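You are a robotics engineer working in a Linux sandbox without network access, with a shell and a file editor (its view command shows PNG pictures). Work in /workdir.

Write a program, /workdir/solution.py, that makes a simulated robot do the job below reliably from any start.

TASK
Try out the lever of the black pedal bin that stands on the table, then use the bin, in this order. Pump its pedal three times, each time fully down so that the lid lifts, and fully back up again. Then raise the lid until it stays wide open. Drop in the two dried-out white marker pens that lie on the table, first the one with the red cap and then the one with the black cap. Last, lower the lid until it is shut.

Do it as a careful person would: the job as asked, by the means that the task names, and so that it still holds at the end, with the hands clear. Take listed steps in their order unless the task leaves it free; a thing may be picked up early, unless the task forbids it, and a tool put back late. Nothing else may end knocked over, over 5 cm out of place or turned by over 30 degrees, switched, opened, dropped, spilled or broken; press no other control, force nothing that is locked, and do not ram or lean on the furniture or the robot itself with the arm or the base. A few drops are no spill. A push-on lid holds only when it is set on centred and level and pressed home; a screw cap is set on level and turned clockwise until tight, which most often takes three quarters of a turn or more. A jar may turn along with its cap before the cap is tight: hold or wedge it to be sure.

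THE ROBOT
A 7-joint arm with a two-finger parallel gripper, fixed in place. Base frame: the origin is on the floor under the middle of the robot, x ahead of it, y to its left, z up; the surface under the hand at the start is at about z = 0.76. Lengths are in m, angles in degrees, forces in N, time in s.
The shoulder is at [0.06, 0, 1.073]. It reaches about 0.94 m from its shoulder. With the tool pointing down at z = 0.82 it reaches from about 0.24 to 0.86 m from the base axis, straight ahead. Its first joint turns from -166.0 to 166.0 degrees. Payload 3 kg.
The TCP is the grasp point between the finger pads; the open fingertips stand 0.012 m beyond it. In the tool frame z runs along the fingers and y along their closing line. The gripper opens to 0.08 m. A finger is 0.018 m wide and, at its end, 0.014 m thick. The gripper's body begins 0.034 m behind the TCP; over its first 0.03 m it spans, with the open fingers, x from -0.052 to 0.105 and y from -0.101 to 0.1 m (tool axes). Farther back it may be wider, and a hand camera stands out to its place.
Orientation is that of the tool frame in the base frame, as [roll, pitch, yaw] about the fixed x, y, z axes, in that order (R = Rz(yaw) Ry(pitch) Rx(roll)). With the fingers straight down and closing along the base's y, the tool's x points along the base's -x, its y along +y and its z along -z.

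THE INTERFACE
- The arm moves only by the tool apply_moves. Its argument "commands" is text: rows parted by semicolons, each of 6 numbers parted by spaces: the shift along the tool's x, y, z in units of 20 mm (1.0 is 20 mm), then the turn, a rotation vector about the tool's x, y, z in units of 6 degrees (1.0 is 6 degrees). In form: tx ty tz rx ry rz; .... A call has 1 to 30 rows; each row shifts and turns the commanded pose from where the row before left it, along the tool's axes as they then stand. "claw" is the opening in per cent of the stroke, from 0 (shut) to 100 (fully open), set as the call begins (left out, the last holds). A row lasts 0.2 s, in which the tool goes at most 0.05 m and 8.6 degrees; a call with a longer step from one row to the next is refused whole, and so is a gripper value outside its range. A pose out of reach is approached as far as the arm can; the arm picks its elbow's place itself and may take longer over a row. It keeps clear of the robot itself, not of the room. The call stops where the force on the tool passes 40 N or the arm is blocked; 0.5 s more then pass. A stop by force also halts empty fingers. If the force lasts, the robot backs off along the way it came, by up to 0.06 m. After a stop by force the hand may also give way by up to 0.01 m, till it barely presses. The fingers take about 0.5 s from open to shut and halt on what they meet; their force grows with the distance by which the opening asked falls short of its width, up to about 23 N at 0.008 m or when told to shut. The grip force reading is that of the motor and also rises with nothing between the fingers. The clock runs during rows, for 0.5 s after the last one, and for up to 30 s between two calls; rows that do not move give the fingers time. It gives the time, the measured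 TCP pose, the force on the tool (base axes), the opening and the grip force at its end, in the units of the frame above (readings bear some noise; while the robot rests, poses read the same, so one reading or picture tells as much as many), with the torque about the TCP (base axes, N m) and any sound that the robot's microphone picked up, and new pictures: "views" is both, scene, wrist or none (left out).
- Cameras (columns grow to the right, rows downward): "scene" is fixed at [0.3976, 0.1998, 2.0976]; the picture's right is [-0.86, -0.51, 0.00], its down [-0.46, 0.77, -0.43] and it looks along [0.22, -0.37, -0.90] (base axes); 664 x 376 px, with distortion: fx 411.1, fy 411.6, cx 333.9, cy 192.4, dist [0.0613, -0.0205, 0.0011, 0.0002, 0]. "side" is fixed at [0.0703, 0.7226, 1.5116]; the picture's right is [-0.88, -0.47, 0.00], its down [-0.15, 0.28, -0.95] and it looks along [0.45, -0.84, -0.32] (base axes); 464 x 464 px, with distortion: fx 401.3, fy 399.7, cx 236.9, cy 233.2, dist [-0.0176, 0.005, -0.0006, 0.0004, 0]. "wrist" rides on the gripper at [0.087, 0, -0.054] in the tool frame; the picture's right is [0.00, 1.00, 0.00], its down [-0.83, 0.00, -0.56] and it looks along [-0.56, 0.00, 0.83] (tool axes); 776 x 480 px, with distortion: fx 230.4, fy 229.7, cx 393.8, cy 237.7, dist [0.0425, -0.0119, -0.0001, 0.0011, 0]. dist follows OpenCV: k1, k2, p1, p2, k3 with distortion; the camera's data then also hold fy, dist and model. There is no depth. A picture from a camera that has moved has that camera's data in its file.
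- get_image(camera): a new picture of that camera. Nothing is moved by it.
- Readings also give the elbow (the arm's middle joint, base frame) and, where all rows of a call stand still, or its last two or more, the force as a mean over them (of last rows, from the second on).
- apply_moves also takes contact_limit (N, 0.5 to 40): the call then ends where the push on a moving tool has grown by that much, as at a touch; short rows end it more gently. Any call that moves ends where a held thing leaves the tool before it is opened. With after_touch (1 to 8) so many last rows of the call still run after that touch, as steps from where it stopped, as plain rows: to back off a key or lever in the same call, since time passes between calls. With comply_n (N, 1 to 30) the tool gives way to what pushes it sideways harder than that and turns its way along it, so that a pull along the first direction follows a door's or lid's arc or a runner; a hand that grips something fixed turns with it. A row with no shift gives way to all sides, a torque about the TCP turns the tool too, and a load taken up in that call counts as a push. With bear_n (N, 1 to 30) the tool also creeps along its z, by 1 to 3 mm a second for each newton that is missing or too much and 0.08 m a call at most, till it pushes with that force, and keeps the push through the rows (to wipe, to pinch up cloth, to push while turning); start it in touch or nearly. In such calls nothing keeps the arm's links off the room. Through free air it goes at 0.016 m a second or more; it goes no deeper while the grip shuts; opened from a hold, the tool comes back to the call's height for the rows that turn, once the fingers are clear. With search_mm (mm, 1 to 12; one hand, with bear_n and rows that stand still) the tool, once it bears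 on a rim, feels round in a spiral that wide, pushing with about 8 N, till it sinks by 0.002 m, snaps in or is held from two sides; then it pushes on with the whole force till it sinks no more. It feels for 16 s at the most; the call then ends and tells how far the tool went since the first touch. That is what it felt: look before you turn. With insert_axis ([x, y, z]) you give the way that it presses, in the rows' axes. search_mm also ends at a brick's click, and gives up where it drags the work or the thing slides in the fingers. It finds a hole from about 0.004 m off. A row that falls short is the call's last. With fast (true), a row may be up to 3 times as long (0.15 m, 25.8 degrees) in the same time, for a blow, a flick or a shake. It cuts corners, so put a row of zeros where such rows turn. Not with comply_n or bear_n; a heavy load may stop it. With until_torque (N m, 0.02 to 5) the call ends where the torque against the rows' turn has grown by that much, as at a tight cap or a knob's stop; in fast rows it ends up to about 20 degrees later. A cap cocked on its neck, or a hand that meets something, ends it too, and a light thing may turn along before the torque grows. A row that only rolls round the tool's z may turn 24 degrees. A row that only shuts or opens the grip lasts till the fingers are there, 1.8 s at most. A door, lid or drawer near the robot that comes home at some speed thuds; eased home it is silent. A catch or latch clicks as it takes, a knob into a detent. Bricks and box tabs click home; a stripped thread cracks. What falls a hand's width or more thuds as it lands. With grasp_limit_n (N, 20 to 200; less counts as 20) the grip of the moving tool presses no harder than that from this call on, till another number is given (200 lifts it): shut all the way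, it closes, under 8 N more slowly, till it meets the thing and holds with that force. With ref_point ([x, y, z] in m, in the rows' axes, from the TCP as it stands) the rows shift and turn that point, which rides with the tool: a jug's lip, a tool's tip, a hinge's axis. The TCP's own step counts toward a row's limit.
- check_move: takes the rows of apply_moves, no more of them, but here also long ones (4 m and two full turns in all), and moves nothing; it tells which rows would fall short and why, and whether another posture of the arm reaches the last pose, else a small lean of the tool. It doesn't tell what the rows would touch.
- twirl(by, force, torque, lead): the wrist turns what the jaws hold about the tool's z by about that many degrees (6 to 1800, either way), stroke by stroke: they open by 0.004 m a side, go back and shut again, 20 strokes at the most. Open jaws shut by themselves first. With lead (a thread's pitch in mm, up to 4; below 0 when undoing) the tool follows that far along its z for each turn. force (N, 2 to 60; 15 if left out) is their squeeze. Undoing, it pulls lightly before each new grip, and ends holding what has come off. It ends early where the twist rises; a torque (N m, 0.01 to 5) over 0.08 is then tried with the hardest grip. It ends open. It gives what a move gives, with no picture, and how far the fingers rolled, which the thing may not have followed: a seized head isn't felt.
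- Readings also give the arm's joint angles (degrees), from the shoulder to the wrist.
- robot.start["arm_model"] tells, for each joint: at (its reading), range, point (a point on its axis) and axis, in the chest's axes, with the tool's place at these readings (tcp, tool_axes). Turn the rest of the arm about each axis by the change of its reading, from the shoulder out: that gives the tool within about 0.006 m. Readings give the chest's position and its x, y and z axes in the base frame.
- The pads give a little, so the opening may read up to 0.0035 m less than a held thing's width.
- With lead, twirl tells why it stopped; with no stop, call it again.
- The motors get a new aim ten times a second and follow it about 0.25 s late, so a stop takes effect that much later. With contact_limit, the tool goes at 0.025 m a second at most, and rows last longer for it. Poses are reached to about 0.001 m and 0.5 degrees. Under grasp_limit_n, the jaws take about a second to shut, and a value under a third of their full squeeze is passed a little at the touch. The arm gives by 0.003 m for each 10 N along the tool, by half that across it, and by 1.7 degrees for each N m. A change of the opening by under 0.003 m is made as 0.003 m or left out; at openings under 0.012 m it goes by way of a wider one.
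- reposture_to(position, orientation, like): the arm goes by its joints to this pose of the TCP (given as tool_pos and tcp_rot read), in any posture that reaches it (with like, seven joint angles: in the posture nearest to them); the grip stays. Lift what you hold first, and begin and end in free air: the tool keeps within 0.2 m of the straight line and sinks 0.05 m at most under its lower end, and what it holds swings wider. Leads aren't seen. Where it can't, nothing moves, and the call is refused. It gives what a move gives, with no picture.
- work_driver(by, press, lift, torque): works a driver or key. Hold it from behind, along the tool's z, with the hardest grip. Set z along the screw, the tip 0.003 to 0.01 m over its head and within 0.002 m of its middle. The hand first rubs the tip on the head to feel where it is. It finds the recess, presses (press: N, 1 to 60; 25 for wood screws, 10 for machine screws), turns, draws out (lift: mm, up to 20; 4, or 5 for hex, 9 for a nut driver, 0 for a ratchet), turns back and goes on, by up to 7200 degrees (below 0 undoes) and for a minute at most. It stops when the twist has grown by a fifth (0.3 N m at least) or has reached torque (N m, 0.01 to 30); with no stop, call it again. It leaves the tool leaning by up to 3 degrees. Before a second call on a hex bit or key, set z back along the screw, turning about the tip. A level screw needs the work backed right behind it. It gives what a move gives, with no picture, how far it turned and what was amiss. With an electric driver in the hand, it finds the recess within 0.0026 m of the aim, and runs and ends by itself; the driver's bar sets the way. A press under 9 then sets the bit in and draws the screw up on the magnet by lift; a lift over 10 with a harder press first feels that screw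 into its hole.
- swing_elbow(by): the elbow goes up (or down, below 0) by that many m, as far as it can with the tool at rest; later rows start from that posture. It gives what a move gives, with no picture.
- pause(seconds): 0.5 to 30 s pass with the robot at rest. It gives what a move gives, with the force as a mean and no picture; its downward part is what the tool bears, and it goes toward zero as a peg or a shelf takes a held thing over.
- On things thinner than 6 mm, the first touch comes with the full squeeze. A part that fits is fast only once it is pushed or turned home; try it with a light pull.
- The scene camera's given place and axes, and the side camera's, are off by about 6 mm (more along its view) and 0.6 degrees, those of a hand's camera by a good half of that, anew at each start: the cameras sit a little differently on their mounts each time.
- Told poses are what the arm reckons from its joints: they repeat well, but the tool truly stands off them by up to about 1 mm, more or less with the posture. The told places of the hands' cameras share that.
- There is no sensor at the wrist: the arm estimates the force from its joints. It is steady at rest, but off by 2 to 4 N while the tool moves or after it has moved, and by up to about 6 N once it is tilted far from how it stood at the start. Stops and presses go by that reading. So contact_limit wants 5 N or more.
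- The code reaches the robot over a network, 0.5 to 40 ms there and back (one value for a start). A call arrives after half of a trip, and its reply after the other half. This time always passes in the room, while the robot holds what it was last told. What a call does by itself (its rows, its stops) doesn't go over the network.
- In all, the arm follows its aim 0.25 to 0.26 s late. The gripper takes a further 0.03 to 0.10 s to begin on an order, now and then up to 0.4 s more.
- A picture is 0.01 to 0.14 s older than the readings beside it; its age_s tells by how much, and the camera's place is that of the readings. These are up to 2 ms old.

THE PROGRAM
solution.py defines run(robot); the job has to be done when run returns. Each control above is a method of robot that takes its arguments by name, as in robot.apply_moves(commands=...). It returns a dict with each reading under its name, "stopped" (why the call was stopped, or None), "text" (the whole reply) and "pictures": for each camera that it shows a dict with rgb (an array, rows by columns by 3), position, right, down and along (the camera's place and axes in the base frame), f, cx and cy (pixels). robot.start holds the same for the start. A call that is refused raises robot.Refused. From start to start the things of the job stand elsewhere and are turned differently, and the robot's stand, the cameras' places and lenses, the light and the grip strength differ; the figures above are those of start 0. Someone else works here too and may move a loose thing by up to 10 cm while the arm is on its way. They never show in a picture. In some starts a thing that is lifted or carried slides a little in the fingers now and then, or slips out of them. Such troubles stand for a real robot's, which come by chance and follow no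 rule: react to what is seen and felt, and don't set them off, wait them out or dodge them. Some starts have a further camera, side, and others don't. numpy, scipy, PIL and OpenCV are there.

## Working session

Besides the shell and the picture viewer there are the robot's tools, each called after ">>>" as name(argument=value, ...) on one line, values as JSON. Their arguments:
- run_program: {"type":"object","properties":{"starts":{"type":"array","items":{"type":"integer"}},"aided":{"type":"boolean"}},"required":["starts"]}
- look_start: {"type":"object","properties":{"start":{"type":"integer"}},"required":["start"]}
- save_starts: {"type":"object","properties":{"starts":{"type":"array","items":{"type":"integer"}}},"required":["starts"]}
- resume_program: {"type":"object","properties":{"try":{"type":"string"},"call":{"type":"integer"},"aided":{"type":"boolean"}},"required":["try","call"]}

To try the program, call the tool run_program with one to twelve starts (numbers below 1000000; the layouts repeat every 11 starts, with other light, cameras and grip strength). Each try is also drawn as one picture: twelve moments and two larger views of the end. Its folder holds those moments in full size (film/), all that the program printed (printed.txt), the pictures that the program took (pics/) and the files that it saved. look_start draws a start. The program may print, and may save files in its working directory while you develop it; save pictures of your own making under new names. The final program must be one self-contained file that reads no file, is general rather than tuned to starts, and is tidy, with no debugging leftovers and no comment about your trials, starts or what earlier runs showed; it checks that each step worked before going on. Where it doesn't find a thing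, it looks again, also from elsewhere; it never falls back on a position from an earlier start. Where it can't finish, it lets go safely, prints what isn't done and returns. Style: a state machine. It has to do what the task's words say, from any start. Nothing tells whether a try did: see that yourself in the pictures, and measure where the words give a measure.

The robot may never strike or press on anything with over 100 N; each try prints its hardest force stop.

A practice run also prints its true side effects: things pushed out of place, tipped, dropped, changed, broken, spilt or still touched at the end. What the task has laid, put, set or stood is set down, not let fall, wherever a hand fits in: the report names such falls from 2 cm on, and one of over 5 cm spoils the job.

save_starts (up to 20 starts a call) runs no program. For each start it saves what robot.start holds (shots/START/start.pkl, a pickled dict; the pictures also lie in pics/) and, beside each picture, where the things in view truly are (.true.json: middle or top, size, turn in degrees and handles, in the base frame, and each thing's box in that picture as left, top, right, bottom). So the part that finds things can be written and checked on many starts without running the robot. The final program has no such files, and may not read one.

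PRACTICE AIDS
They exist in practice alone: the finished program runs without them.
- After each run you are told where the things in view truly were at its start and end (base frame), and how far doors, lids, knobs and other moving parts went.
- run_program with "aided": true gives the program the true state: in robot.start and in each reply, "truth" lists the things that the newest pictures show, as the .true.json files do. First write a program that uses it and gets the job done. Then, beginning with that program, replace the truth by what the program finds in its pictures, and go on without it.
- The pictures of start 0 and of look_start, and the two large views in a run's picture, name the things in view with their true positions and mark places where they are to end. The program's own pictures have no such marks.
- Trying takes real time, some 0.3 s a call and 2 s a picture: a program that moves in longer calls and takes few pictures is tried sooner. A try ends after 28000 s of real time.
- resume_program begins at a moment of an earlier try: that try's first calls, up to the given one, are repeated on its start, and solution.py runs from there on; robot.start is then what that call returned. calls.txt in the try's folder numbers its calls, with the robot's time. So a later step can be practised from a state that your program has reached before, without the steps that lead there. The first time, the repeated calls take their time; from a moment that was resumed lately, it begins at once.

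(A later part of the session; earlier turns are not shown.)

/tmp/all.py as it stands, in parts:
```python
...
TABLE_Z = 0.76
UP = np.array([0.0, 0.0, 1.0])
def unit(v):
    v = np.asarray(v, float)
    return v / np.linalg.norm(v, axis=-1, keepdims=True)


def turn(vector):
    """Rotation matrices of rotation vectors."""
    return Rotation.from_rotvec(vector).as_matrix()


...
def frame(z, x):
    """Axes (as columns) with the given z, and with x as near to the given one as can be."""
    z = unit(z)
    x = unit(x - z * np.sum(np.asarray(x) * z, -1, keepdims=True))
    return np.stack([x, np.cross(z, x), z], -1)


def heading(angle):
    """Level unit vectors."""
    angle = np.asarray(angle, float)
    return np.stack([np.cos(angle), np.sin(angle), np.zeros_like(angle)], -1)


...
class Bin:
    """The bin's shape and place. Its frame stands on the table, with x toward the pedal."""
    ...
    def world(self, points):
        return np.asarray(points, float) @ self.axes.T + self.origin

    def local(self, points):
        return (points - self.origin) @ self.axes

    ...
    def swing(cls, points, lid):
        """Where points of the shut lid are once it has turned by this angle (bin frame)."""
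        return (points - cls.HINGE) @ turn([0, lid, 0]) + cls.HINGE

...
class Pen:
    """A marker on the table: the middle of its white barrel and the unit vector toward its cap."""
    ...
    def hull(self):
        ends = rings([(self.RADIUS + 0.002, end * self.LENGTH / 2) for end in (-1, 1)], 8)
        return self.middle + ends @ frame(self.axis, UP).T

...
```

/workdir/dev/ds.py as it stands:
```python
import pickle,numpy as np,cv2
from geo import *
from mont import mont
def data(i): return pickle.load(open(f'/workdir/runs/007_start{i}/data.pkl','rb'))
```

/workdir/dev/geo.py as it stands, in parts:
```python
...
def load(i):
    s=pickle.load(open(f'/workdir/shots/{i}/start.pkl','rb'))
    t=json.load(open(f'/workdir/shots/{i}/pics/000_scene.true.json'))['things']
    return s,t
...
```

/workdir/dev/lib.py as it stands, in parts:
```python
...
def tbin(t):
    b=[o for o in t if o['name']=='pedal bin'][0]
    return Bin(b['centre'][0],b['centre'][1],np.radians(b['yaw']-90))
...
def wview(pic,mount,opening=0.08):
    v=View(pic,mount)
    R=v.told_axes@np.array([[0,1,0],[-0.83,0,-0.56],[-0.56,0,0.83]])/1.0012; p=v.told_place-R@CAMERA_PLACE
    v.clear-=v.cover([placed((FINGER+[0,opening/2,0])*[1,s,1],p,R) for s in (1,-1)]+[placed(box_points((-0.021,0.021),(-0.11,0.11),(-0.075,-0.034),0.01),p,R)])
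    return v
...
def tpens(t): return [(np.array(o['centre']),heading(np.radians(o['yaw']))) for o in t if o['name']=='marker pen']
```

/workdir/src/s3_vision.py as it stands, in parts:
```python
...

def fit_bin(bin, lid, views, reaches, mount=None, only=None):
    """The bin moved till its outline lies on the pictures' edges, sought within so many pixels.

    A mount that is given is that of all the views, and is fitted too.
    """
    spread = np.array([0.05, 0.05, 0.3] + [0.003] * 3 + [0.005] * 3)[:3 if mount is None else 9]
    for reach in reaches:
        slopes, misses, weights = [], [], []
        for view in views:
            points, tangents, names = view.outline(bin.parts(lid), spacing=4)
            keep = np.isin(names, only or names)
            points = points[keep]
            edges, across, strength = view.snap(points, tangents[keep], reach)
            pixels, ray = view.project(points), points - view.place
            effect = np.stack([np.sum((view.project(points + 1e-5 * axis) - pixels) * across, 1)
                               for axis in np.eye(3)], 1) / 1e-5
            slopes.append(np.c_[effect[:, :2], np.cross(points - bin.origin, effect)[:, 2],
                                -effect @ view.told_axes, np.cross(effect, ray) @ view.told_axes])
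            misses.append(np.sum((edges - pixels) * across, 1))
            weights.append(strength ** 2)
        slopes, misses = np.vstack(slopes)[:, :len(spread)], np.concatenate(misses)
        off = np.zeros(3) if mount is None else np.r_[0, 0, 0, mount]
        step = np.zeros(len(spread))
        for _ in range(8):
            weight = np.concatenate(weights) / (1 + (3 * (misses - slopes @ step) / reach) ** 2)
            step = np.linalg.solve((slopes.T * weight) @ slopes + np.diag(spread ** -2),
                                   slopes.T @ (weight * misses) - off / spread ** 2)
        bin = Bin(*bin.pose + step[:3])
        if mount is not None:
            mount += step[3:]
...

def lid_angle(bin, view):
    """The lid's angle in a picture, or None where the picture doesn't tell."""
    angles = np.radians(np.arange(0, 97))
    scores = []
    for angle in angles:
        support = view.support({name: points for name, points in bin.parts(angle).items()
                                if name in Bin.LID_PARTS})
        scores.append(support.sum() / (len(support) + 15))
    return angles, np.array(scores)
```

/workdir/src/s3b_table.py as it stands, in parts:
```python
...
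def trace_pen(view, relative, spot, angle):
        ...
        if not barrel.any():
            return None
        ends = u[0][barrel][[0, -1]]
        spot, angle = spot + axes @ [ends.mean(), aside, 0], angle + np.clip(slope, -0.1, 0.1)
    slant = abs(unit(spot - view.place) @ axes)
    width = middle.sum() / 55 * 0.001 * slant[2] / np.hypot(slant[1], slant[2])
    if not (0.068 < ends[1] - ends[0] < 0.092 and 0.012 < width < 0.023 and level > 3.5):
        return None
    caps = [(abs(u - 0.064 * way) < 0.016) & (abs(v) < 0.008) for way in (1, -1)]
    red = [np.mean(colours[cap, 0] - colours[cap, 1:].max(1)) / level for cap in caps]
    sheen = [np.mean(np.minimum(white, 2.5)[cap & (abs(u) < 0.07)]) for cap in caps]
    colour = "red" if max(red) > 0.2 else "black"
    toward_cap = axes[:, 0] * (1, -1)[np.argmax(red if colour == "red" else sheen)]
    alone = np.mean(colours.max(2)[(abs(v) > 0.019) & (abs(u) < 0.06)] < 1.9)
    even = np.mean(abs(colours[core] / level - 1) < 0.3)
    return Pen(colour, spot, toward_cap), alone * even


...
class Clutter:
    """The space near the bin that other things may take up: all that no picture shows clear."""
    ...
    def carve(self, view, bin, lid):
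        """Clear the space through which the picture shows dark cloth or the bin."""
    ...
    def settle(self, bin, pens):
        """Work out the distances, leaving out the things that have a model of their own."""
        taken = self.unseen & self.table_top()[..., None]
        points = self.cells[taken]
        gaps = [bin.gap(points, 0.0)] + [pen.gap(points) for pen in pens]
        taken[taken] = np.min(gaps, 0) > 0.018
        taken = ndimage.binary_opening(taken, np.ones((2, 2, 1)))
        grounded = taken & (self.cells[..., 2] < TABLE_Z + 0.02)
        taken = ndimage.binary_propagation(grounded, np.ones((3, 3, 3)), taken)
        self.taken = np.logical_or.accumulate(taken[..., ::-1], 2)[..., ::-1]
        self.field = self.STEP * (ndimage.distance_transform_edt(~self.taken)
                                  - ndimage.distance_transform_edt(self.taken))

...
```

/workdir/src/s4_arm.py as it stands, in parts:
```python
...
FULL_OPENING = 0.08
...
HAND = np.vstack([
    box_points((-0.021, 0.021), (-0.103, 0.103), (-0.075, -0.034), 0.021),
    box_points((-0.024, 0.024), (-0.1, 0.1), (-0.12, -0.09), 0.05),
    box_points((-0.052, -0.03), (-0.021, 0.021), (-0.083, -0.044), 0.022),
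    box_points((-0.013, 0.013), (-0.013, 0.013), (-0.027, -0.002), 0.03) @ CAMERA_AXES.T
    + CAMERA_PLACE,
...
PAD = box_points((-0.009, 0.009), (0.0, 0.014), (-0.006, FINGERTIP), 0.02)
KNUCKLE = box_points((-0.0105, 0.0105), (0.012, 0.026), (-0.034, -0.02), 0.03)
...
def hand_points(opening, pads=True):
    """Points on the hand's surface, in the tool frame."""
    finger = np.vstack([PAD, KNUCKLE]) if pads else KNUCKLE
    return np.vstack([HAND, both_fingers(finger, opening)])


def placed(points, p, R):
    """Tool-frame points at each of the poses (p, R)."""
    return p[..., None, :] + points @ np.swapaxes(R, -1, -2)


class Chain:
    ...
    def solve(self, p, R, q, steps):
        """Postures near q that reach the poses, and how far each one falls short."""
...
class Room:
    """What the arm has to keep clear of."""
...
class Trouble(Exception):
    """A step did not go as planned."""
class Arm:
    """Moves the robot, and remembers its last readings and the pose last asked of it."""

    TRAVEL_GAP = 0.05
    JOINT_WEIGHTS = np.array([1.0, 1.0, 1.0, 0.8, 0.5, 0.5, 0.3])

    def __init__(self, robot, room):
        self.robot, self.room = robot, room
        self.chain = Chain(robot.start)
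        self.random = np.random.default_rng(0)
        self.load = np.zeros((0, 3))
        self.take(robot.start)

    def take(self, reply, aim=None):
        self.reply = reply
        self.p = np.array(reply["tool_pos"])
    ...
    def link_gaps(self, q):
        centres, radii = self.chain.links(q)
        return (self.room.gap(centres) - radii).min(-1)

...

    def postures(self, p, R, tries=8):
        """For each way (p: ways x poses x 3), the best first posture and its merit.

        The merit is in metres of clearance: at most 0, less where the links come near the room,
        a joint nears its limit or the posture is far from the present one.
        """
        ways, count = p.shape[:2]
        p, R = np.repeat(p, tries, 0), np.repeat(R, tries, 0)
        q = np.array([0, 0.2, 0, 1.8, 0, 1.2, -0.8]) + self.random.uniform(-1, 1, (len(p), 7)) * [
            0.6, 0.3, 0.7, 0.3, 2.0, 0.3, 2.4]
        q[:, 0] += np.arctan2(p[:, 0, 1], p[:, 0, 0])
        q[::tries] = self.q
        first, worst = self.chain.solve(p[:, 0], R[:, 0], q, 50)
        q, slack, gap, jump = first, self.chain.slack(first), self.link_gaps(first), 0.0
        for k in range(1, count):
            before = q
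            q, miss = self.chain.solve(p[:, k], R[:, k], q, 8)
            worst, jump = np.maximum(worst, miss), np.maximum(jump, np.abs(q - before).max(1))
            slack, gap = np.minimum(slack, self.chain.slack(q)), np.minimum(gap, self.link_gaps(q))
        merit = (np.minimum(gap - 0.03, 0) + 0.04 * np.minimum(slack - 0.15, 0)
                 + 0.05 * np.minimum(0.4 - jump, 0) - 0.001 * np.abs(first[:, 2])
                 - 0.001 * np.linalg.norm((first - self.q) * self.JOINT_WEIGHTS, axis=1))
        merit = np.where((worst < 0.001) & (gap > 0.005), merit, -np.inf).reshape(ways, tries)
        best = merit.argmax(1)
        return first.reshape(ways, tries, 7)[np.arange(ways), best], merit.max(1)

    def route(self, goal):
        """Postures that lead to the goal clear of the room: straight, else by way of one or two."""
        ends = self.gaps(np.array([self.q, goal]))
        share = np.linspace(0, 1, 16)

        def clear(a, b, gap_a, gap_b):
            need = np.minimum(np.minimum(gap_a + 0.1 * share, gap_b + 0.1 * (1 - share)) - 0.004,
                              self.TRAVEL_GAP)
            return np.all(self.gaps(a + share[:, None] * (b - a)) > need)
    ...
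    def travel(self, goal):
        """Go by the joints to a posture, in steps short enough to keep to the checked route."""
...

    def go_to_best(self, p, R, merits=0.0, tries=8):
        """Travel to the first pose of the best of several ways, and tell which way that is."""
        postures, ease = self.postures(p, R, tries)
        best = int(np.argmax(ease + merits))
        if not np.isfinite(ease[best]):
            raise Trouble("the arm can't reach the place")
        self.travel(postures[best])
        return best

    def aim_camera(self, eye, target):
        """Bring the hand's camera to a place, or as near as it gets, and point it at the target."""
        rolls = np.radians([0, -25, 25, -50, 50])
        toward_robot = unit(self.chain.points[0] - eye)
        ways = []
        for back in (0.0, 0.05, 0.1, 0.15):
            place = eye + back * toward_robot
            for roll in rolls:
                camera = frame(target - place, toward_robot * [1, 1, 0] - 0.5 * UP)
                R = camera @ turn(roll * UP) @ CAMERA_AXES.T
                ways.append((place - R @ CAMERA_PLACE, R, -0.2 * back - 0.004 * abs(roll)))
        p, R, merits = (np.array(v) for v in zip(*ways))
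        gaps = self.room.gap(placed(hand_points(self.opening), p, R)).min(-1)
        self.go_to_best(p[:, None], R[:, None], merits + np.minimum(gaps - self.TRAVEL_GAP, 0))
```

View /workdir/view/a.png

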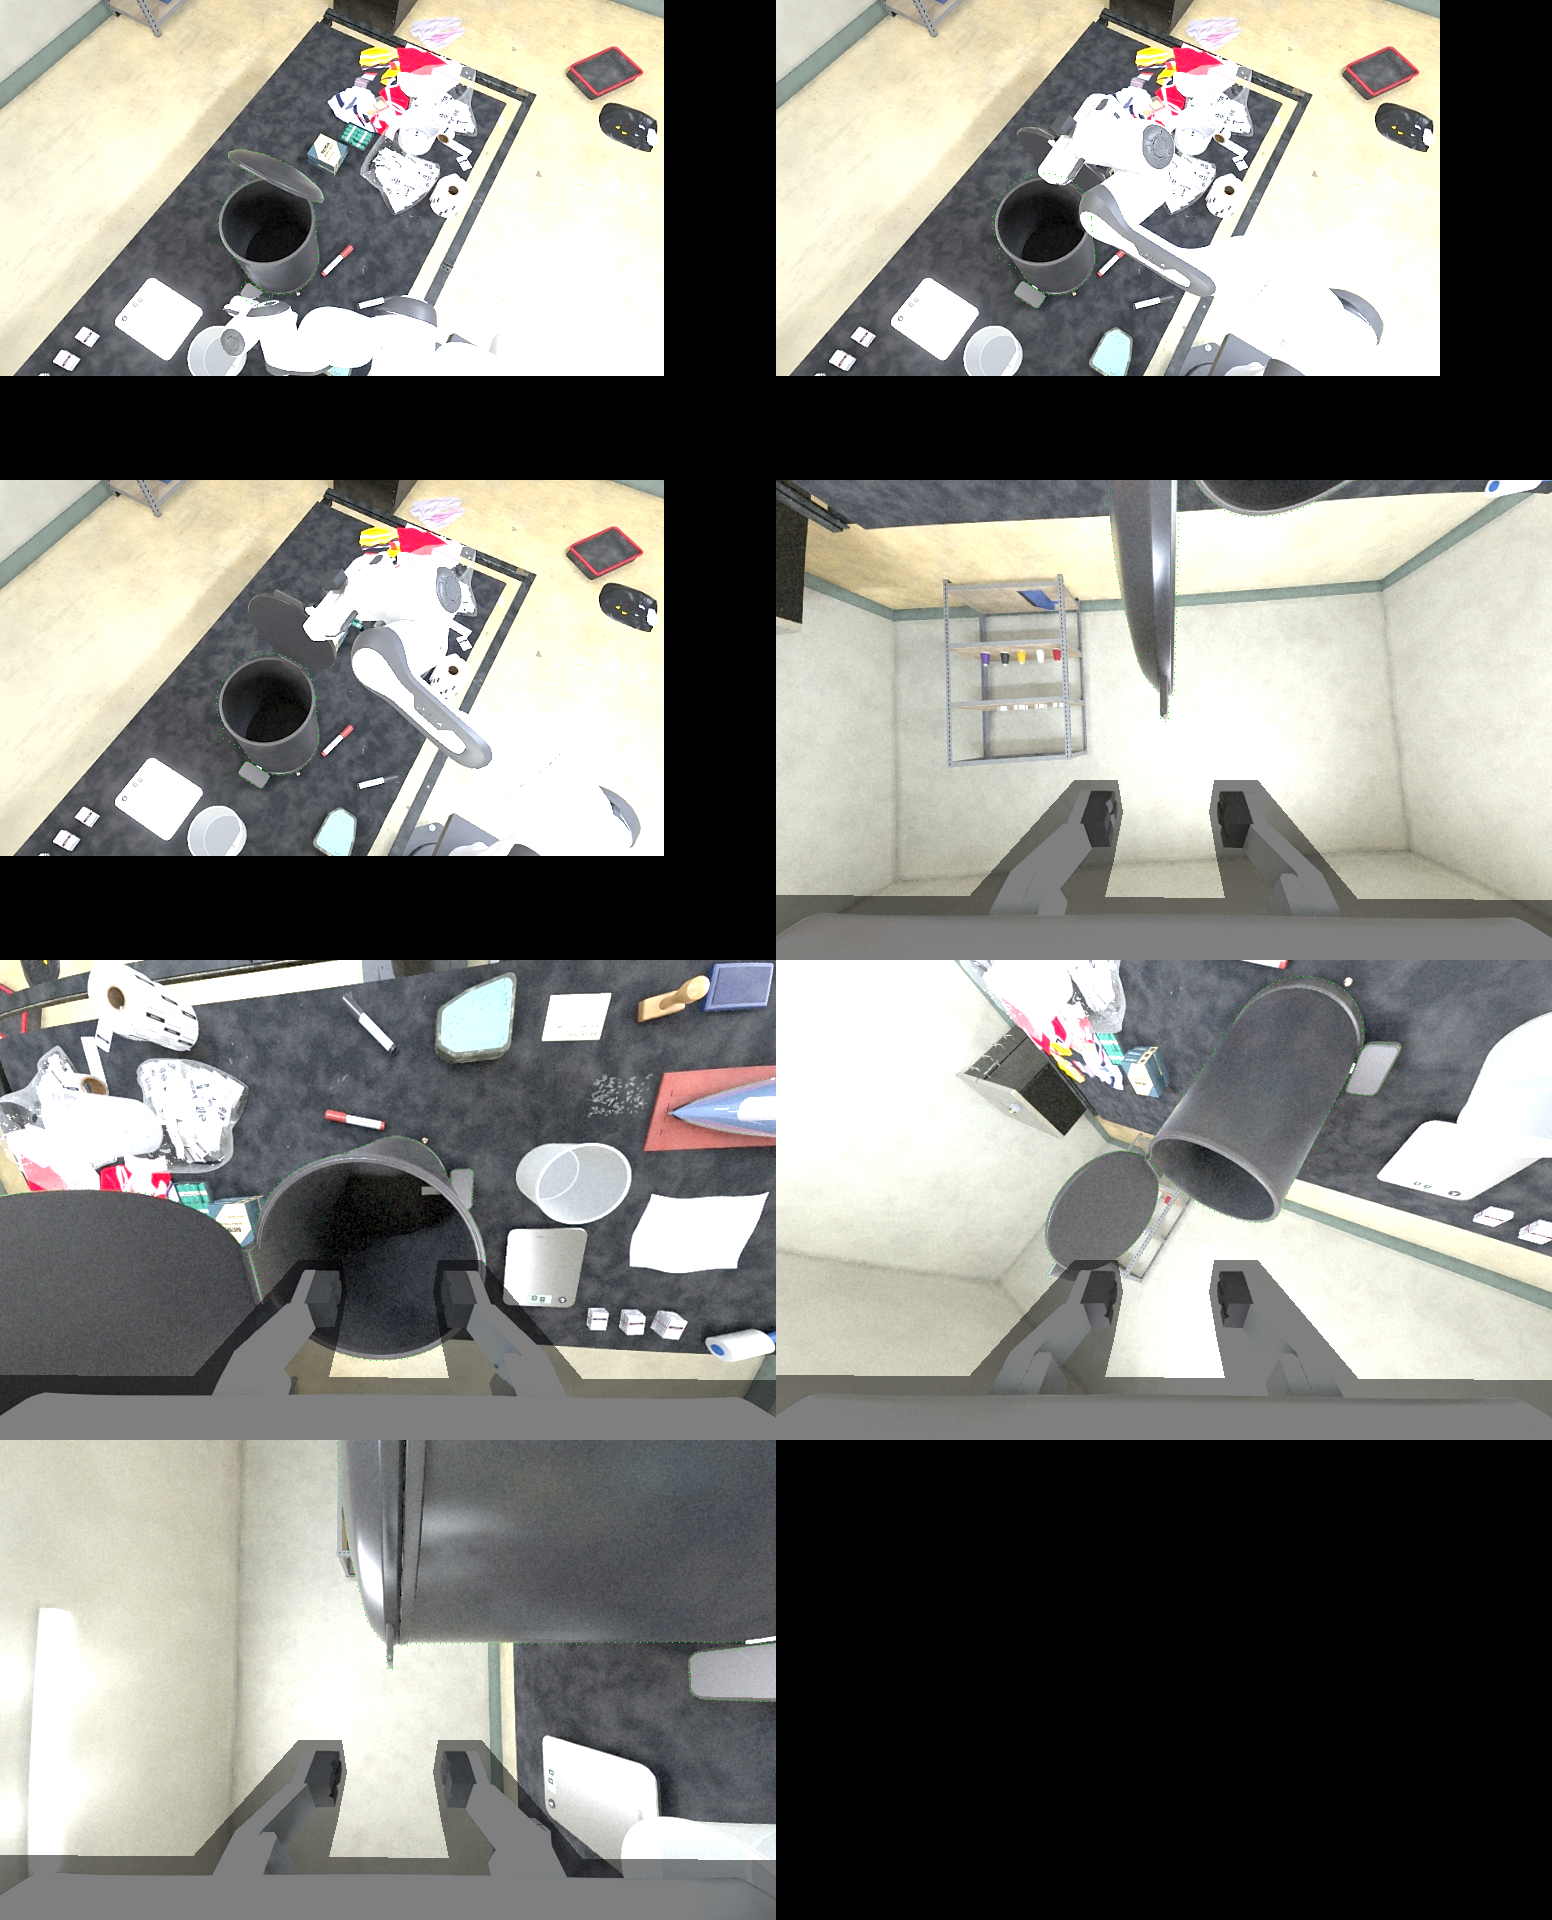

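```bash
cd /workdir && python3 - <<'E'
s=open('src/s4_arm.py').read()
a=s.index('    def postures(self'); b=s.index('    def route(self')
s=s[:a]+'''    def follow(self, p, R, q, steps=12):
        """For each way (p: ways x poses x 3), a first posture near q and the way's ease.

        The ease is in metres of clearance: at most 0, less where the links come near the room,
        a joint nears its limit or the posture is far from the present one.
        """
        first, worst = self.chain.solve(p[:, 0], R[:, 0], q, steps)
        q, slack, gap, jump = first, self.chain.slack(first), self.link_gaps(first), 0.0
        for k in range(1, p.shape[1]):
            before = q
            q, miss = self.chain.solve(p[:, k], R[:, k], q, 8)
            worst, jump = np.maximum(worst, miss), np.maximum(jump, np.abs(q - before).max(1))
            slack, gap = np.minimum(slack, self.chain.slack(q)), np.minimum(gap, self.link_gaps(q))
        ease = (np.minimum(gap - 0.03, 0) + 0.04 * np.minimum(slack - 0.15, 0)
                + 0.05 * np.minimum(0.5 - jump, 0) - 0.001 * np.abs(first[:, 2])
                - 0.001 * np.linalg.norm((first - self.q) * self.JOINT_WEIGHTS, axis=1))
        return first, np.where((worst < 0.001) & (gap > 0.005), ease, -np.inf)

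    def postures(self, p, R, tries):
        """For each way, the best of several first postures and its ease."""
        ways = len(p)
        p, R = np.repeat(p, tries, 0), np.repeat(R, tries, 0)
        q = self.USUAL + self.random.uniform(-1, 1, (len(p), 7)) * self.USUAL_SPREAD
        q[:, 0] += np.arctan2(p[:, 0, 1], p[:, 0, 0])
        q[::tries] = self.q
        q, ease = self.follow(p, R, q, steps=40)
        best = np.arange(ways) * tries + ease.reshape(ways, tries).argmax(1)
        return q[best], ease[best]

    def choose(self, plan):
        """Search a plan's choices for the best that the arm can do; also give its first posture."""
        low, high = np.array(plan.LIMITS).T
        choices = self.random.uniform(low, high, (plan.SAMPLES, len(low)))
        merits = np.concatenate([plan.merits(some) for some in np.array_split(choices, 8)])
        best = np.argsort(-merits)[:200]
        choices = choices[best]
        q, ease = self.postures(*plan.poses(choices), tries=6)
        totals = merits[best] + ease
        for scale in np.geomspace(0.15, 0.02, plan.ROUNDS):
            best = np.argsort(-totals)[:25]
            parents = np.tile(best, 6)
            noise = self.random.normal(0, scale, (len(parents), len(low) + 7))
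            noise *= self.random.random(noise.shape) < 0.6
            varied = np.clip(choices[parents] + noise[:, 7:] * (high - low), low, high)
            varied_q, ease = self.follow(*plan.poses(varied), q[parents] + 2 * noise[:, :7])
            choices, q = np.vstack([choices[best], varied]), np.vstack([q[best], varied_q])
            totals = np.r_[totals[best], plan.merits(varied) + ease]
        best = np.argmax(totals)
        if not np.isfinite(totals[best]):
            raise Trouble(f"the arm can't reach {plan.GOAL}")
        return choices[best], q[best]

'''+s[b:]
a=s.index('    def go_to_best(self'); b=s.index('    def aim_camera(self')
s=s[:a]+s[b:]
s=s.replace('''        self.go_to_best(p[:, None], R[:, None], merits + np.minimum(gaps - self.TRAVEL_GAP, 0))
''','''        q, ease = self.postures(p[:, None], R[:, None], tries=8)
        totals = merits + ease + np.minimum(gaps - self.TRAVEL_GAP, 0)
        if not np.isfinite(totals.max()):
            raise Trouble("the arm can't bring its camera where it should look from")
        self.travel(q[np.argmax(totals)])
''')
s=s.replace('''    JOINT_WEIGHTS = np.array([1.0, 1.0, 1.0, 0.8, 0.5, 0.5, 0.3])
''','''    JOINT_WEIGHTS = np.array([1.0, 1.0, 1.0, 0.8, 0.5, 0.5, 0.3])
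    USUAL = np.array([0.0, 0.2, 0.0, 1.8, 0.0, 1.2, -0.8])
    USUAL_SPREAD = np.array([0.6, 0.3, 0.7, 0.3, 2.0, 0.3, 2.4])
''')
open('src/s4_arm.py','w').write(s)

s=open('src/s3_vision.py').read()
a=s.index('def lid_angle(')
s=s[:a]+'''def lid_angle(bin, view):
    """The lid's angle in a picture, or None where the picture doesn't tell."""
    angles, scores = np.radians(np.arange(0, 97)), []
    for angle in angles:
        parts = bin.parts(angle)
        support = view.support({name: parts[name] for name in Bin.LID_PARTS})
        scores.append(support.sum() / (len(support) + 15))
    return angles[np.argmax(scores)] if max(scores) > 0.25 else None


'''
s=s.replace('''def fit_bin(bin, lid, views, reaches, mount=None, only=None):''','''def fit_bin(bin, lid, views, reaches, mount=None, only=None, play=0.05):''')
s=s.replace('''    A mount that is given is that of all the views, and is fitted too.
    """
    spread = np.array([0.05, 0.05, 0.3] + [0.003] * 3 + [0.005] * 3)[:3 if mount is None else 9]
''','''    Play is how far off the bin is likely to be. A mount that is given is that of all the views,
    and is fitted too.
    """
    spread = np.array([play, play, 6 * play] + ([] if mount is None else [0.003] * 3 + [0.005] * 3))
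    first = bin.pose
''').replace("off = np.zeros(3) if mount is None else np.r_[0, 0, 0, mount]","off = np.r_[bin.pose - first, [] if mount is None else mount]")
open('src/s3_vision.py','w').write(s)

s=open('src/s3b_table.py').read()
a=s.index('    caps = [(abs(u - 0.064'); b=s.index('    alone = np.mean(')
s=s[:a]+'''    redness = (colours[..., 0] - colours[..., 1:].max(2)) / level
    collars, caps = ([(abs(u - at * way) < half) & (abs(v) < 0.007) for way in (1, -1)]
                     for at, half in ((0.044, 0.003), (0.064, 0.011)))
    colour = "red" if max(redness[part].mean() for part in collars + caps) > 0.2 else "black"
    sign = redness if colour == "red" else np.minimum(white, 2.5) * (white < 0.6 * level)
    toward_cap = axes[:, 0] * (1 if sign[caps[0]].mean() > sign[caps[1]].mean() else -1)
'''+s[b:]
s=s.replace("gaps = [bin.gap(points, 0.0)] + [","gaps = [bin.gap(points, 0.0) - 0.007] + [")
open('src/s3b_table.py','w').write(s)
E
cat > src/s5_plans.py <<'E'
# ----------------------------------------------------------------------------------------------
# Plans: each turns rows of free choices into ways (lists of hand poses) and rates them
# ----------------------------------------------------------------------------------------------

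POINTING_DOWN = np.diag([1.0, -1.0, -1.0])


def leaning(lean_x, lean_y, yaw):
    """Tool axes that point down, turned by the yaw, with the wrist leaning toward x and y."""
    return turn(np.c_[-lean_y, lean_x, 0 * yaw]) @ turn(yaw[:, None] * UP) @ POINTING_DOWN


def clearance_merit(gaps):
    """Clearance counts in full while it is scarce, and little beyond that."""
    return 0.85 * np.minimum(gaps, 0.016) + 0.15 * np.minimum(gaps, 0.04)


class Plan:
    SAMPLES = 1600
    ROUNDS = 10

    def __init__(self, room):
        self.room, self.bin = room, room.bin

    def way(self, choice):
        """The poses of one choice."""
        p, R = self.poses(choice[None])
        return list(zip(p[0], R[0]))


class PedalPlan(Plan):
    """Press the pedal with one finger of the open hand, which keeps the hand off the bin's wall.

    The way: entry, look, over the clutter, hover, pedal down.
    """

    GOAL = "the pedal"
    LIMITS = [(0.0, 0.9), (-0.7, 0.7), (-np.pi, np.pi), (0.15, 0.167), (-0.034, 0.034), (-1, 1)]
    HOVER = 0.01

    def fingers(self, choices):
        """The points of the finger that presses, in the tool frame."""
        finger = np.vstack([PAD, KNUCKLE]) + [0, FULL_OPENING / 2, 0]
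        return finger * np.where(choices[:, 5:, None] > 0, 1, [1, -1, 1])

    def poses(self, choices):
        lean_x, lean_y, yaw, x, y, _ = choices.T
        R = self.bin.axes @ leaning(lean_x, lean_y, yaw)
        finger = self.fingers(choices) @ R.transpose(0, 2, 1)
        tip = finger[np.arange(len(R)), finger[..., 2].argmin(1)]
        touch = self.bin.world(np.c_[x, y, 0 * x + Bin.PEDAL_Z]) - tip
        steps = np.array([(0.05, 0.04 * self.bin.side, 0.2), (0, 0, 0.14), (0, 0, 0.07),
                          (0, 0, self.HOVER), (0, 0, -Bin.PEDAL_TRAVEL - 0.002)])
        return touch[:, None] + steps @ self.bin.axes.T, np.repeat(R[:, None], len(steps), 1)

    def gaps(self, choices):
        p, R = self.poses(choices)
        pressing = self.fingers(choices)
        others = np.concatenate([np.tile(HAND, (len(p), 1, 1)), pressing * [1, -1, 1]], 1)
        return np.minimum(
            self.room.gap(placed(others[:, None], p[:, [0, 1, 4]], R[:, :3])).min((1, 2)),
            self.room.gap(placed(pressing, p[:, 2], R[:, 2])).min(1))

    def merits(self, choices):
        near_edge = np.maximum(choices[:, 3] - 0.16, 0) + np.maximum(abs(choices[:, 4]) - 0.025, 0)
        return clearance_merit(self.gaps(choices)) - 0.15 * near_edge


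class LidPlan(Plan):
    """Take the lid's tab loosely between the fingers, from the side, and turn it about the hinge.

    The way: look, at the tab, five steps of the arc, backed off.
    """

    GOAL = "the lid's tab"
    LIMITS = [(np.radians(48), np.radians(57))]
    SAMPLES = 24
    ROUNDS = 3
    BACK = 0.1

    def __init__(self, room, end):
        super().__init__(room)
        self.end = end

    def pose(self, bearing, lid, back=0.0):
        """The hand's pose at the tab, coming from that bearing and backed off so far."""
        mirror = [1, self.bin.side, 1]
        R = frame(-heading(bearing) * mirror, heading(bearing + np.pi / 2) * mirror)
        p = np.array([0.145, 0.02, Bin.TAB_Z]) * mirror - back * R[..., 2]
        return self.bin.world(Bin.swing(p, lid)), self.bin.axes @ turn([0, -lid, 0]) @ R

    def poses(self, choices):
        arc = [(lid, 0.0) for lid in np.linspace(self.room.lid, self.end, 6)]
        stops = [(self.room.lid, self.BACK), *arc, (self.end, self.BACK)]
        p, R = zip(*[self.pose(choices[:, 0], *stop) for stop in stops])
        return np.stack(p, 1), np.stack(R, 1)

    def merits(self, choices):
        return -0.03 * abs(choices[:, 0] - np.radians(53))


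class PickPlan(Plan):
    """Take a pen from above. The jaws may stand askew to it: it lines up as they shut.

    The way: entry, look, at the pen.
    """

    GOAL = "the pen"
    LIMITS = [(-0.05, 0.045), (-0.8, 0.8), (-0.9, 0.9), (-0.2, 0.2), (-1, 1)]

    def __init__(self, room, pen):
        super().__init__(room)
        self.pen = pen

    @staticmethod
    def opening(choices):
        return 0.036 + 0.035 * abs(choices[..., 1])

    def pads(self, choices):
        pads = PAD + self.opening(choices)[:, None, None] * [0, 0.5, 0]
        return np.concatenate([pads, pads * [1, -1, 1]], 1)

    def held(self, choice):
        """The pen as it lies between the shut jaws."""
        along, askew = choice[:2]
        axis = turn(askew * UP) @ self.pen.axis
        middle = self.pen.middle + along * (self.pen.axis - axis)
        return Pen(self.pen.colour, middle - Pen.BARREL_OFFSET * axis, axis)

    def poses(self, choices):
        along, askew, pitch, roll, flip = choices.T
        yaw = np.arctan2(*self.pen.axis[1::-1]) + askew + np.pi * (flip > 0)
        R = (leaning(0 * yaw, 0 * yaw, yaw) @ turn(pitch[:, None] * [0, 1, 0])
             @ turn(roll[:, None] * [1, 0, 0]))
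        lowest = (self.pads(choices) @ R.transpose(0, 2, 1))[..., 2].min(1)
        rise = TABLE_Z + 0.002 - lowest - self.pen.middle[2]
        p = self.pen.middle + along[:, None] * self.pen.axis + rise[:, None] * UP
        p -= rise[:, None] * R[:, 2:, 2] ** -1 * (R[:, :, 2] * [-1, -1, 0]) * 0.5
        outward = unit((self.pen.middle - self.bin.origin) * [1, 1, 0])
        steps = np.array([0.17 * UP + 0.04 * outward, 0.09 * UP, 0 * UP])
        return p[:, None] + steps, np.repeat(R[:, None], len(steps), 1)

    def gaps(self, choices):
        p, R = self.poses(choices)
        hand = placed(hand_points(0.06, pads=False), p, R)
        pads = placed(self.pads(choices), p[:, 2] + 0.012 * UP, R[:, 2])
        swung = np.array([self.held(choice).hull() for choice in choices])
        return np.minimum.reduce([self.room.gap(hand, self.pen.colour).min((1, 2)),
                                  self.room.gap(pads, self.pen.colour).min(1) + 0.008,
                                  self.bin.gap(swung, 0.0).min(1) + 0.012])

    def merits(self, choices):
        along, askew, pitch, roll, _ = abs(choices).T
        return (clearance_merit(self.gaps(choices)) - 4 * along ** 2 - 0.016 * askew ** 2
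                - 0.006 * pitch ** 2 - 0.03 * roll)


class DropPlan(Plan):
    """Bring the held pen into the middle of the bin's mouth, as low as the hand can go.

    The way: entry, over the mouth, in the mouth.
    """

    GOAL = "the bin's mouth"
    LIMITS = [(-0.8, 0.8), (-0.8, 0.8), (-np.pi, np.pi), (-0.04, 0.04), (-0.04, 0.04), (-0.02, 0.06)]
    SAMPLES = 800
    ROUNDS = 6

    def __init__(self, room, load):
        super().__init__(room)
        self.load = load

    def poses(self, choices):
        R = leaning(*choices[:, :3].T)
        p = self.bin.origin + Bin.RIM_Z * UP + choices[:, 3:] - R @ self.load.mean(0)
        inward = -unit(self.bin.origin * [1, 1, 0])
        steps = np.array([0.13 * UP + 0.08 * inward, 0.07 * UP, 0 * UP])
        return p[:, None] + steps, np.repeat(R[:, None], len(steps), 1)

    def gaps(self, choices):
        points = np.vstack([hand_points(0.05), self.load])
        return self.room.gap(placed(points, *self.poses(choices))).min((1, 2))

    def merits(self, choices):
        p, R = self.poses(choices)
        spread = np.linalg.norm(self.bin.local(placed(self.load, p[:, 2], R[:, 2]))[..., :2], axis=2)
        return (np.minimum(self.gaps(choices), 0.025) - 0.1 * choices[:, 5]
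                - np.maximum(spread.max(1) - 0.08, 0))


E
cd dev && cat > t8.py <<'E'
from lib import *
import time
M=pickle.load(open('mounts.pkl','rb'))
class Rob: pass
def setup(i):
    d=data(i); B=tbin(d['truth']); T=tpens(d['truth'])
    V=[wview(p,M[i]) for p in [d['start']['wrist']]+d['views'][:4]]
    room=Room(); room.bin=B; room.pens={c:Pen(c,m-0.0205*a,a) for c,(m,a) in zip(('red','black'),T)}
    C=Clutter(B); [C.carve(v,B,0) for v in V]; C.settle(B,room.pens.values()); room.clutter=C
    r=Rob(); r.start=load(i)[0]; return room,Arm(r,room)
np.set_printoptions(precision=3,suppress=True,linewidth=200)
if __name__=='__main__':
  for i in range(11):
    room,arm=setup(i)
    def go(plan,name):
        t0=time.time(); c,q=arm.choose(plan); p,R=plan.poses(c[None]); _,e=arm.follow(p,R,q[None])
        print(i,name,c,'gap %.3f'%(plan.gaps(c[None])[0] if hasattr(plan,'gaps') else 0),'ease %.3f'%e[0],np.degrees(q).round(),round(time.time()-t0,1)); return c
    go(PedalPlan(room),'pedal'); go(LidPlan(room,Bin.WIDE_OPEN),'up   '); room.lid=Bin.WIDE_OPEN
    for col in ('red','black'):
        pl=PickPlan(room,room.pens[col]); c=go(pl,col.ljust(5)); p,R=pl.way(c)[-1]; del room.pens[col]
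        go(DropPlan(room,(pl.held(c).hull()-p)@R),'drop ')
    go(LidPlan(room,0),'down ')
E
python3 t8.py
```

```text
0 pedal [0.455 0.04  0.212 0.164 0.033 0.093] gap 0.015 ease -0.002 [ 47.  16. -27. 108. -20.  66. 107.] 2.4
0 up    [0.928] gap 0.000 ease -0.003 [ -38.   19.   73.  128. -116.   88.   41.] 0.4
0 red   [ 0.011 -0.17  -0.175  0.001 -0.421] gap 0.016 ease -0.001 [-24.   5.   3. 133.  15.  42. -98.] 2.2
0 drop  [ 0.097 -0.016  2.115 -0.02  -0.011 -0.016] gap 0.026 ease -0.001 [-3. 11. -2. 80.  1. 95. 54.] 1.4
0 black [ 0.    -0.017  0.115  0.    -0.795] gap 0.022 ease -0.001 [-15. -26.   1. 165.  -7.  45. -52.] 2.0
0 drop  [ 0.082  0.233 -1.941  0.005 -0.007 -0.007] gap 0.026 ease -0.001 [  3.  16.  -4.  73. -12.  95. -70.] 1.3
0 down  [0.934] gap 0.000 ease -0.002 [-69. -11.  41.  94.  40.  51. -38.] 0.4
1 pedal [0.331 0.178 0.525 0.162 0.033 0.617] gap -0.004 ease -0.001 [ 24.  19.  -3. 103. -24.  58.  94.] 2.3
1 up    [0.924] gap 0.000 ease -0.003 [ -14.   25.   53.  115. -116.   89.   37.] 0.3
1 red   [ 0.003 -0.131 -0.172  0.001 -0.717] gap 0.022 ease -0.001 [-23.  20.  -5. 113.  -9.  41.  56.] 2.1
1 drop  [ 0.029 -0.011  1.595 -0.019 -0.005 -0.017] gap 0.026 ease -0.001 [ 2. 18. -3. 71.  1. 93. 88.] 1.3
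1 black [-0.001  0.01   0.179  0.001 -0.051] gap 0.022 ease -0.001 [-10. -27.  -2. 165. -11.  49. -39.] 2.1
1 drop  [-0.112  0.005 -3.142  0.004  0.017 -0.008] gap 0.029 ease -0.001 [ 2. 17. -0. 74. -0. 83.  1.] 1.2
1 down  [0.876] gap 0.000 ease -0.003 [-76.  -2.  58.  85.  23.  50. -22.] 0.3
2 pedal [0.344 0.196 0.534 0.165 0.034 0.149] gap -0.001 ease -0.002 [-28.  19.  -0. 104. -27.  55.  91.] 2.4
2 up    [0.924] gap 0.000 ease -0.002 [ -54.   19.   40.  116. -114.   79.   40.] 0.3
2 red   [-0.    -0.001  0.013 -0.001 -0.48 ] gap 0.022 ease -0.001 [-82.   8.   1. 129.  -1.  44. -65.] 2.1
2 drop  [-0.154  0.153 -0.916  0.017  0.009 -0.011] gap 0.025 ease -0.001 [ -44.   16.   -5.   78.    2.   74. -176.] 1.3
2 black [ 0.    -0.007 -0.077  0.001  0.591] gap 0.022 ease -0.001 [ -61.  -20.    0.  160.    3.   44. -152.] 2.1
2 drop  [ 0.081  0.287 -1.853 -0.01  -0.01  -0.003] gap 0.029 ease -0.001 [ -46.   18.    0.   73.  -15.   81. -118.] 1.2
2 down  [0.916] gap 0.000 ease -0.003 [-122.    7.   61.   81.   15.   47.  -22.] 0.3
3 pedal [0.478 0.05  0.234 0.163 0.034 0.124] gap 0.016 ease -0.001 [-16.  24. -10.  94. -24.  71. 107.] 2.5
3 up    [0.912] gap 0.000 ease -0.003 [ -55.   19.   42.  116. -114.   81.   40.] 0.3
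3 red   [ 0.    -0.006  0.066 -0.001  0.805] gap 0.022 ease -0.001 [-54.  -9.  -1. 149.   1.  44.  12.] 2.0
3 drop  [-0.142 -0.089  3.022  0.002  0.024 -0.013] gap 0.027 ease -0.001 [-49.  19.  -2.  71.  10.  89. -44.] 1.5
3 black [ 0.016  0.429 -0.202 -0.007 -0.55 ] gap 0.016 ease -0.003 [-76. -28.  38. 165.  41.  33. -53.] 2.0
3 drop  [ 0.338  0.341 -2.041 -0.038  0.015 -0.02 ] gap 0.025 ease -0.001 [ -30.   16.  -15.   78.  -24.   87. -107.] 1.4
3 down  [0.929] gap 0.000 ease -0.002 [-20.   2. -46.  83.  28.  47. -28.] 0.3
4 pedal [0.296 0.172 0.533 0.162 0.034 0.811] gap -0.007 ease -0.001 [-34.  19.   6. 102. -26.  57.  91.] 2.2
4 up    [0.919] gap 0.000 ease -0.003 [ -53.   20.   40.  114. -114.   81.   39.] 0.3
4 red   [ 0.006  0.111 -0.045  0.001 -0.363] gap 0.022 ease -0.002 [-72.  12. -10. 123.  -0.  46. 103.] 2.1
4 drop  [-0.129  0.095 -0.966  0.018  0.012 -0.012] gap 0.029 ease -0.002 [ -34.   20.  -16.   72.    8.   80. -175.] 1.2
4 black [ 0.    -0.006  0.006  0.     1.   ] gap 0.022 ease -0.002 [-70. -25.  -5. 165.  -3.  40.  28.] 2.0
4 drop  [ 0.355  0.3   -1.994 -0.032  0.013 -0.013] gap 0.026 ease -0.001 [ -40.   19.   -1.   72.  -26.   93. -107.] 1.3
4 down  [0.92] gap 0.000 ease -0.002 [-21.   3. -44.  82.  28.  48. -27.] 0.3
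5 pedal [ 0.286 -0.108  2.792  0.167  0.032 -0.432] gap 0.011 ease -0.001 [ 20.  17.   2. 103. -14.  73. -42.] 2.0
5 up    [0.927] gap 0.000 ease -0.003 [ -41.   18.   77.  129. -115.   88.   41.] 0.3
5 red   [-0.01   0.056 -0.167  0.025 -0.801] gap 0.017 ease -0.004 [-80.  52.  67.  97. -44.  61. -61.] 2.1
5 drop  [ 0.009  0.058  2.045 -0.02  -0.012 -0.015] gap 0.027 ease -0.001 [-2.  6. -3. 87. -3. 86. 58.] 1.2
5 black [-0.    -0.     0.082  0.    -0.25 ] gap 0.022 ease -0.001 [-30. -19.  -1. 159.  -6.  43. -45.] 2.1
5 drop  [-0.012 -0.017  1.292  0.014 -0.01  -0.011] gap 0.027 ease -0.001 [-13.  12.   9.  80.  -1.  88. 102.] 1.3
5 down  [0.926] gap 0.000 ease -0.002 [-63. -12.  34.  95.  39.  51. -37.] 0.3
6 pedal [0.481 0.067 0.234 0.162 0.034 0.293] gap 0.016 ease -0.002 [-23.  20.  -6. 101. -28.  66. 106.] 2.5
6 up    [0.92] gap 0.000 ease -0.003 [ -70.   17.   52.  121. -118.   78.   41.] 0.3
6 red   [ 0.011 -0.351 -0.243  0.    -0.441] gap 0.021 ease -0.002 [ -81.   20.   11.  111.   13.   53. -110.] 2.0
6 drop  [-0.206  0.082 -1.234  0.026  0.011 -0.02 ] gap 0.028 ease -0.001 [ -50.   18.   -3.   75.    8.   77. -163.] 1.4
6 black [ 0.018 -0.271  0.217 -0.     0.799] gap 0.019 ease -0.001 [-51.   1.   1. 135.   3.  56.   9.] 1.9
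6 drop  [-0.148 -0.018  2.985 -0.004  0.019 -0.011] gap 0.028 ease -0.001 [-37.  21. -21.  69.  15.  88. -48.] 1.3
6 down  [0.925] gap 0.000 ease -0.002 [-27.   8. -48.  77.  37.  53. -36.] 0.4
7 pedal [0.475 0.014 0.229 0.165 0.032 0.357] gap 0.016 ease -0.002 [-29.  26.   1.  90. -28.  73. 104.] 2.3
7 up    [0.925] gap 0.000 ease -0.002 [ -61.   19.   41.  116. -118.   75.   41.] 0.3
7 red   [ 0.    -0.005  0.045  0.    -0.376] gap 0.022 ease -0.001 [-72.  29.  -1.  97.  -0.  57. -19.] 2.1
7 drop  [-0.176  0.04   3.142  0.004  0.018 -0.005] gap 0.026 ease -0.001 [-54.  21.   2.  69.   6.  83. -53.] 1.3
7 black [ 0.018 -0.567  0.612 -0.     1.   ] gap 0.017 ease -0.001 [-68.  13.  -0. 123.  47.  51.  62.] 1.7
7 drop  [-0.223  0.014 -2.978  0.006  0.033 -0.017] gap 0.027 ease -0.001 [-56.  19.   5.  71.   8.  82. -61.] 1.1
7 down  [0.926] gap 0.000 ease -0.002 [-39.  12. -37.  71.  38.  54. -34.] 0.3
8 pedal [0.471 0.033 0.147 0.162 0.03  0.158] gap 0.016 ease -0.003 [  3.  11. -30. 115. -23.  64. 111.] 2.0
8 up    [0.926] gap 0.000 ease -0.004 [ -97.    5.   80.  134. -111.   76.   46.] 0.3
8 red   [ 0.005 -0.249 -0.279  0.001  0.036] gap 0.022 ease -0.004 [-127.   73.   81.   82.  -56.   81.  -80.] 1.7
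8 drop  [-0.095 -0.156  2.144  0.021  0.021 -0.016] gap 0.029 ease -0.001 [-51.  12.  -4.  80.  10.  92.   3.] 1.2
8 black [ 0.    -0.006 -0.063 -0.    -0.35 ] gap 0.022 ease -0.002 [ -67.  -25.    0.  165.    4.   43. -130.] 1.7
8 drop  [ 0.327  0.157 -3.142 -0.006 -0.026 -0.014] gap 0.025 ease -0.001 [-63.  16.  18.  76. -24.  96. -46.] 1.1
8 down  [0.926] gap 0.000 ease -0.002 [-112.   -9.   34.   92.   40.   53.  -41.] 0.3
9 pedal [0.352 0.193 0.506 0.161 0.033 0.656] gap -0.003 ease -0.002 [ 23.  18.  -2. 104. -27.  57.  96.] 2.0
9 up    [0.924] gap 0.000 ease -0.003 [ -15.   24.   53.  115. -116.   88.   38.] 0.3
9 red   [ 0.001  0.006  0.015 -0.001 -0.852] gap 0.022 ease -0.001 [-27.  17.  -0. 115.   1.  48.  44.] 1.9
9 drop  [ 0.038 -0.016  1.968 -0.018 -0.008 -0.014] gap 0.027 ease -0.001 [-1. 19. -1. 70.  1. 94. 66.] 1.2
9 black [ 0.002 -0.004  0.189 -0.     0.581] gap 0.022 ease -0.001 [-25. -28.   3. 165.  10.  52.  28.] 1.9
9 drop  [-0.112  0.005 -3.142  0.004  0.017 -0.008] gap 0.030 ease -0.001 [-2. 17.  4. 74. -2. 83.  2.] 1.1
9 down  [0.882] gap 0.000 ease -0.003 [-76.  -2.  58.  85.  23.  49. -23.] 0.3
10 pedal [0.491 0.131 0.293 0.161 0.034 0.657] gap 0.014 ease -0.002 [ -2.  13. -28. 113. -27.  59. 105.] 2.0
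10 up    [0.924] gap 0.000 ease -0.004 [-124.  -36.   94.  126.  -92.   40.   52.] 0.3
10 red   [-0.    -0.045 -0.01   0.001 -0.096] gap 0.022 ease -0.001 [-79.   5.   0. 133.   1.  42. -87.] 1.8
10 drop  [-0.033  0.018 -3.142 -0.007 -0.004 -0.009] gap 0.027 ease -0.001 [-53.  14.  -2.  77.   1.  87. -54.] 1.1
10 black [ 0.    -0.001 -0.034 -0.     0.721] gap 0.022 ease -0.001 [ -66.  -22.   -1.  163.    2.   40. -108.] 1.8
10 drop  [ 0.085  0.609 -2.17   0.033 -0.028 -0.009] gap 0.026 ease -0.001 [-60.   8.  16.  94. -35.  60. -88.] 1.1
10 down  [0.922] gap 0.000 ease -0.005 [ -9.  -4. -59.  87.  26.  49. -32.] 0.3
```

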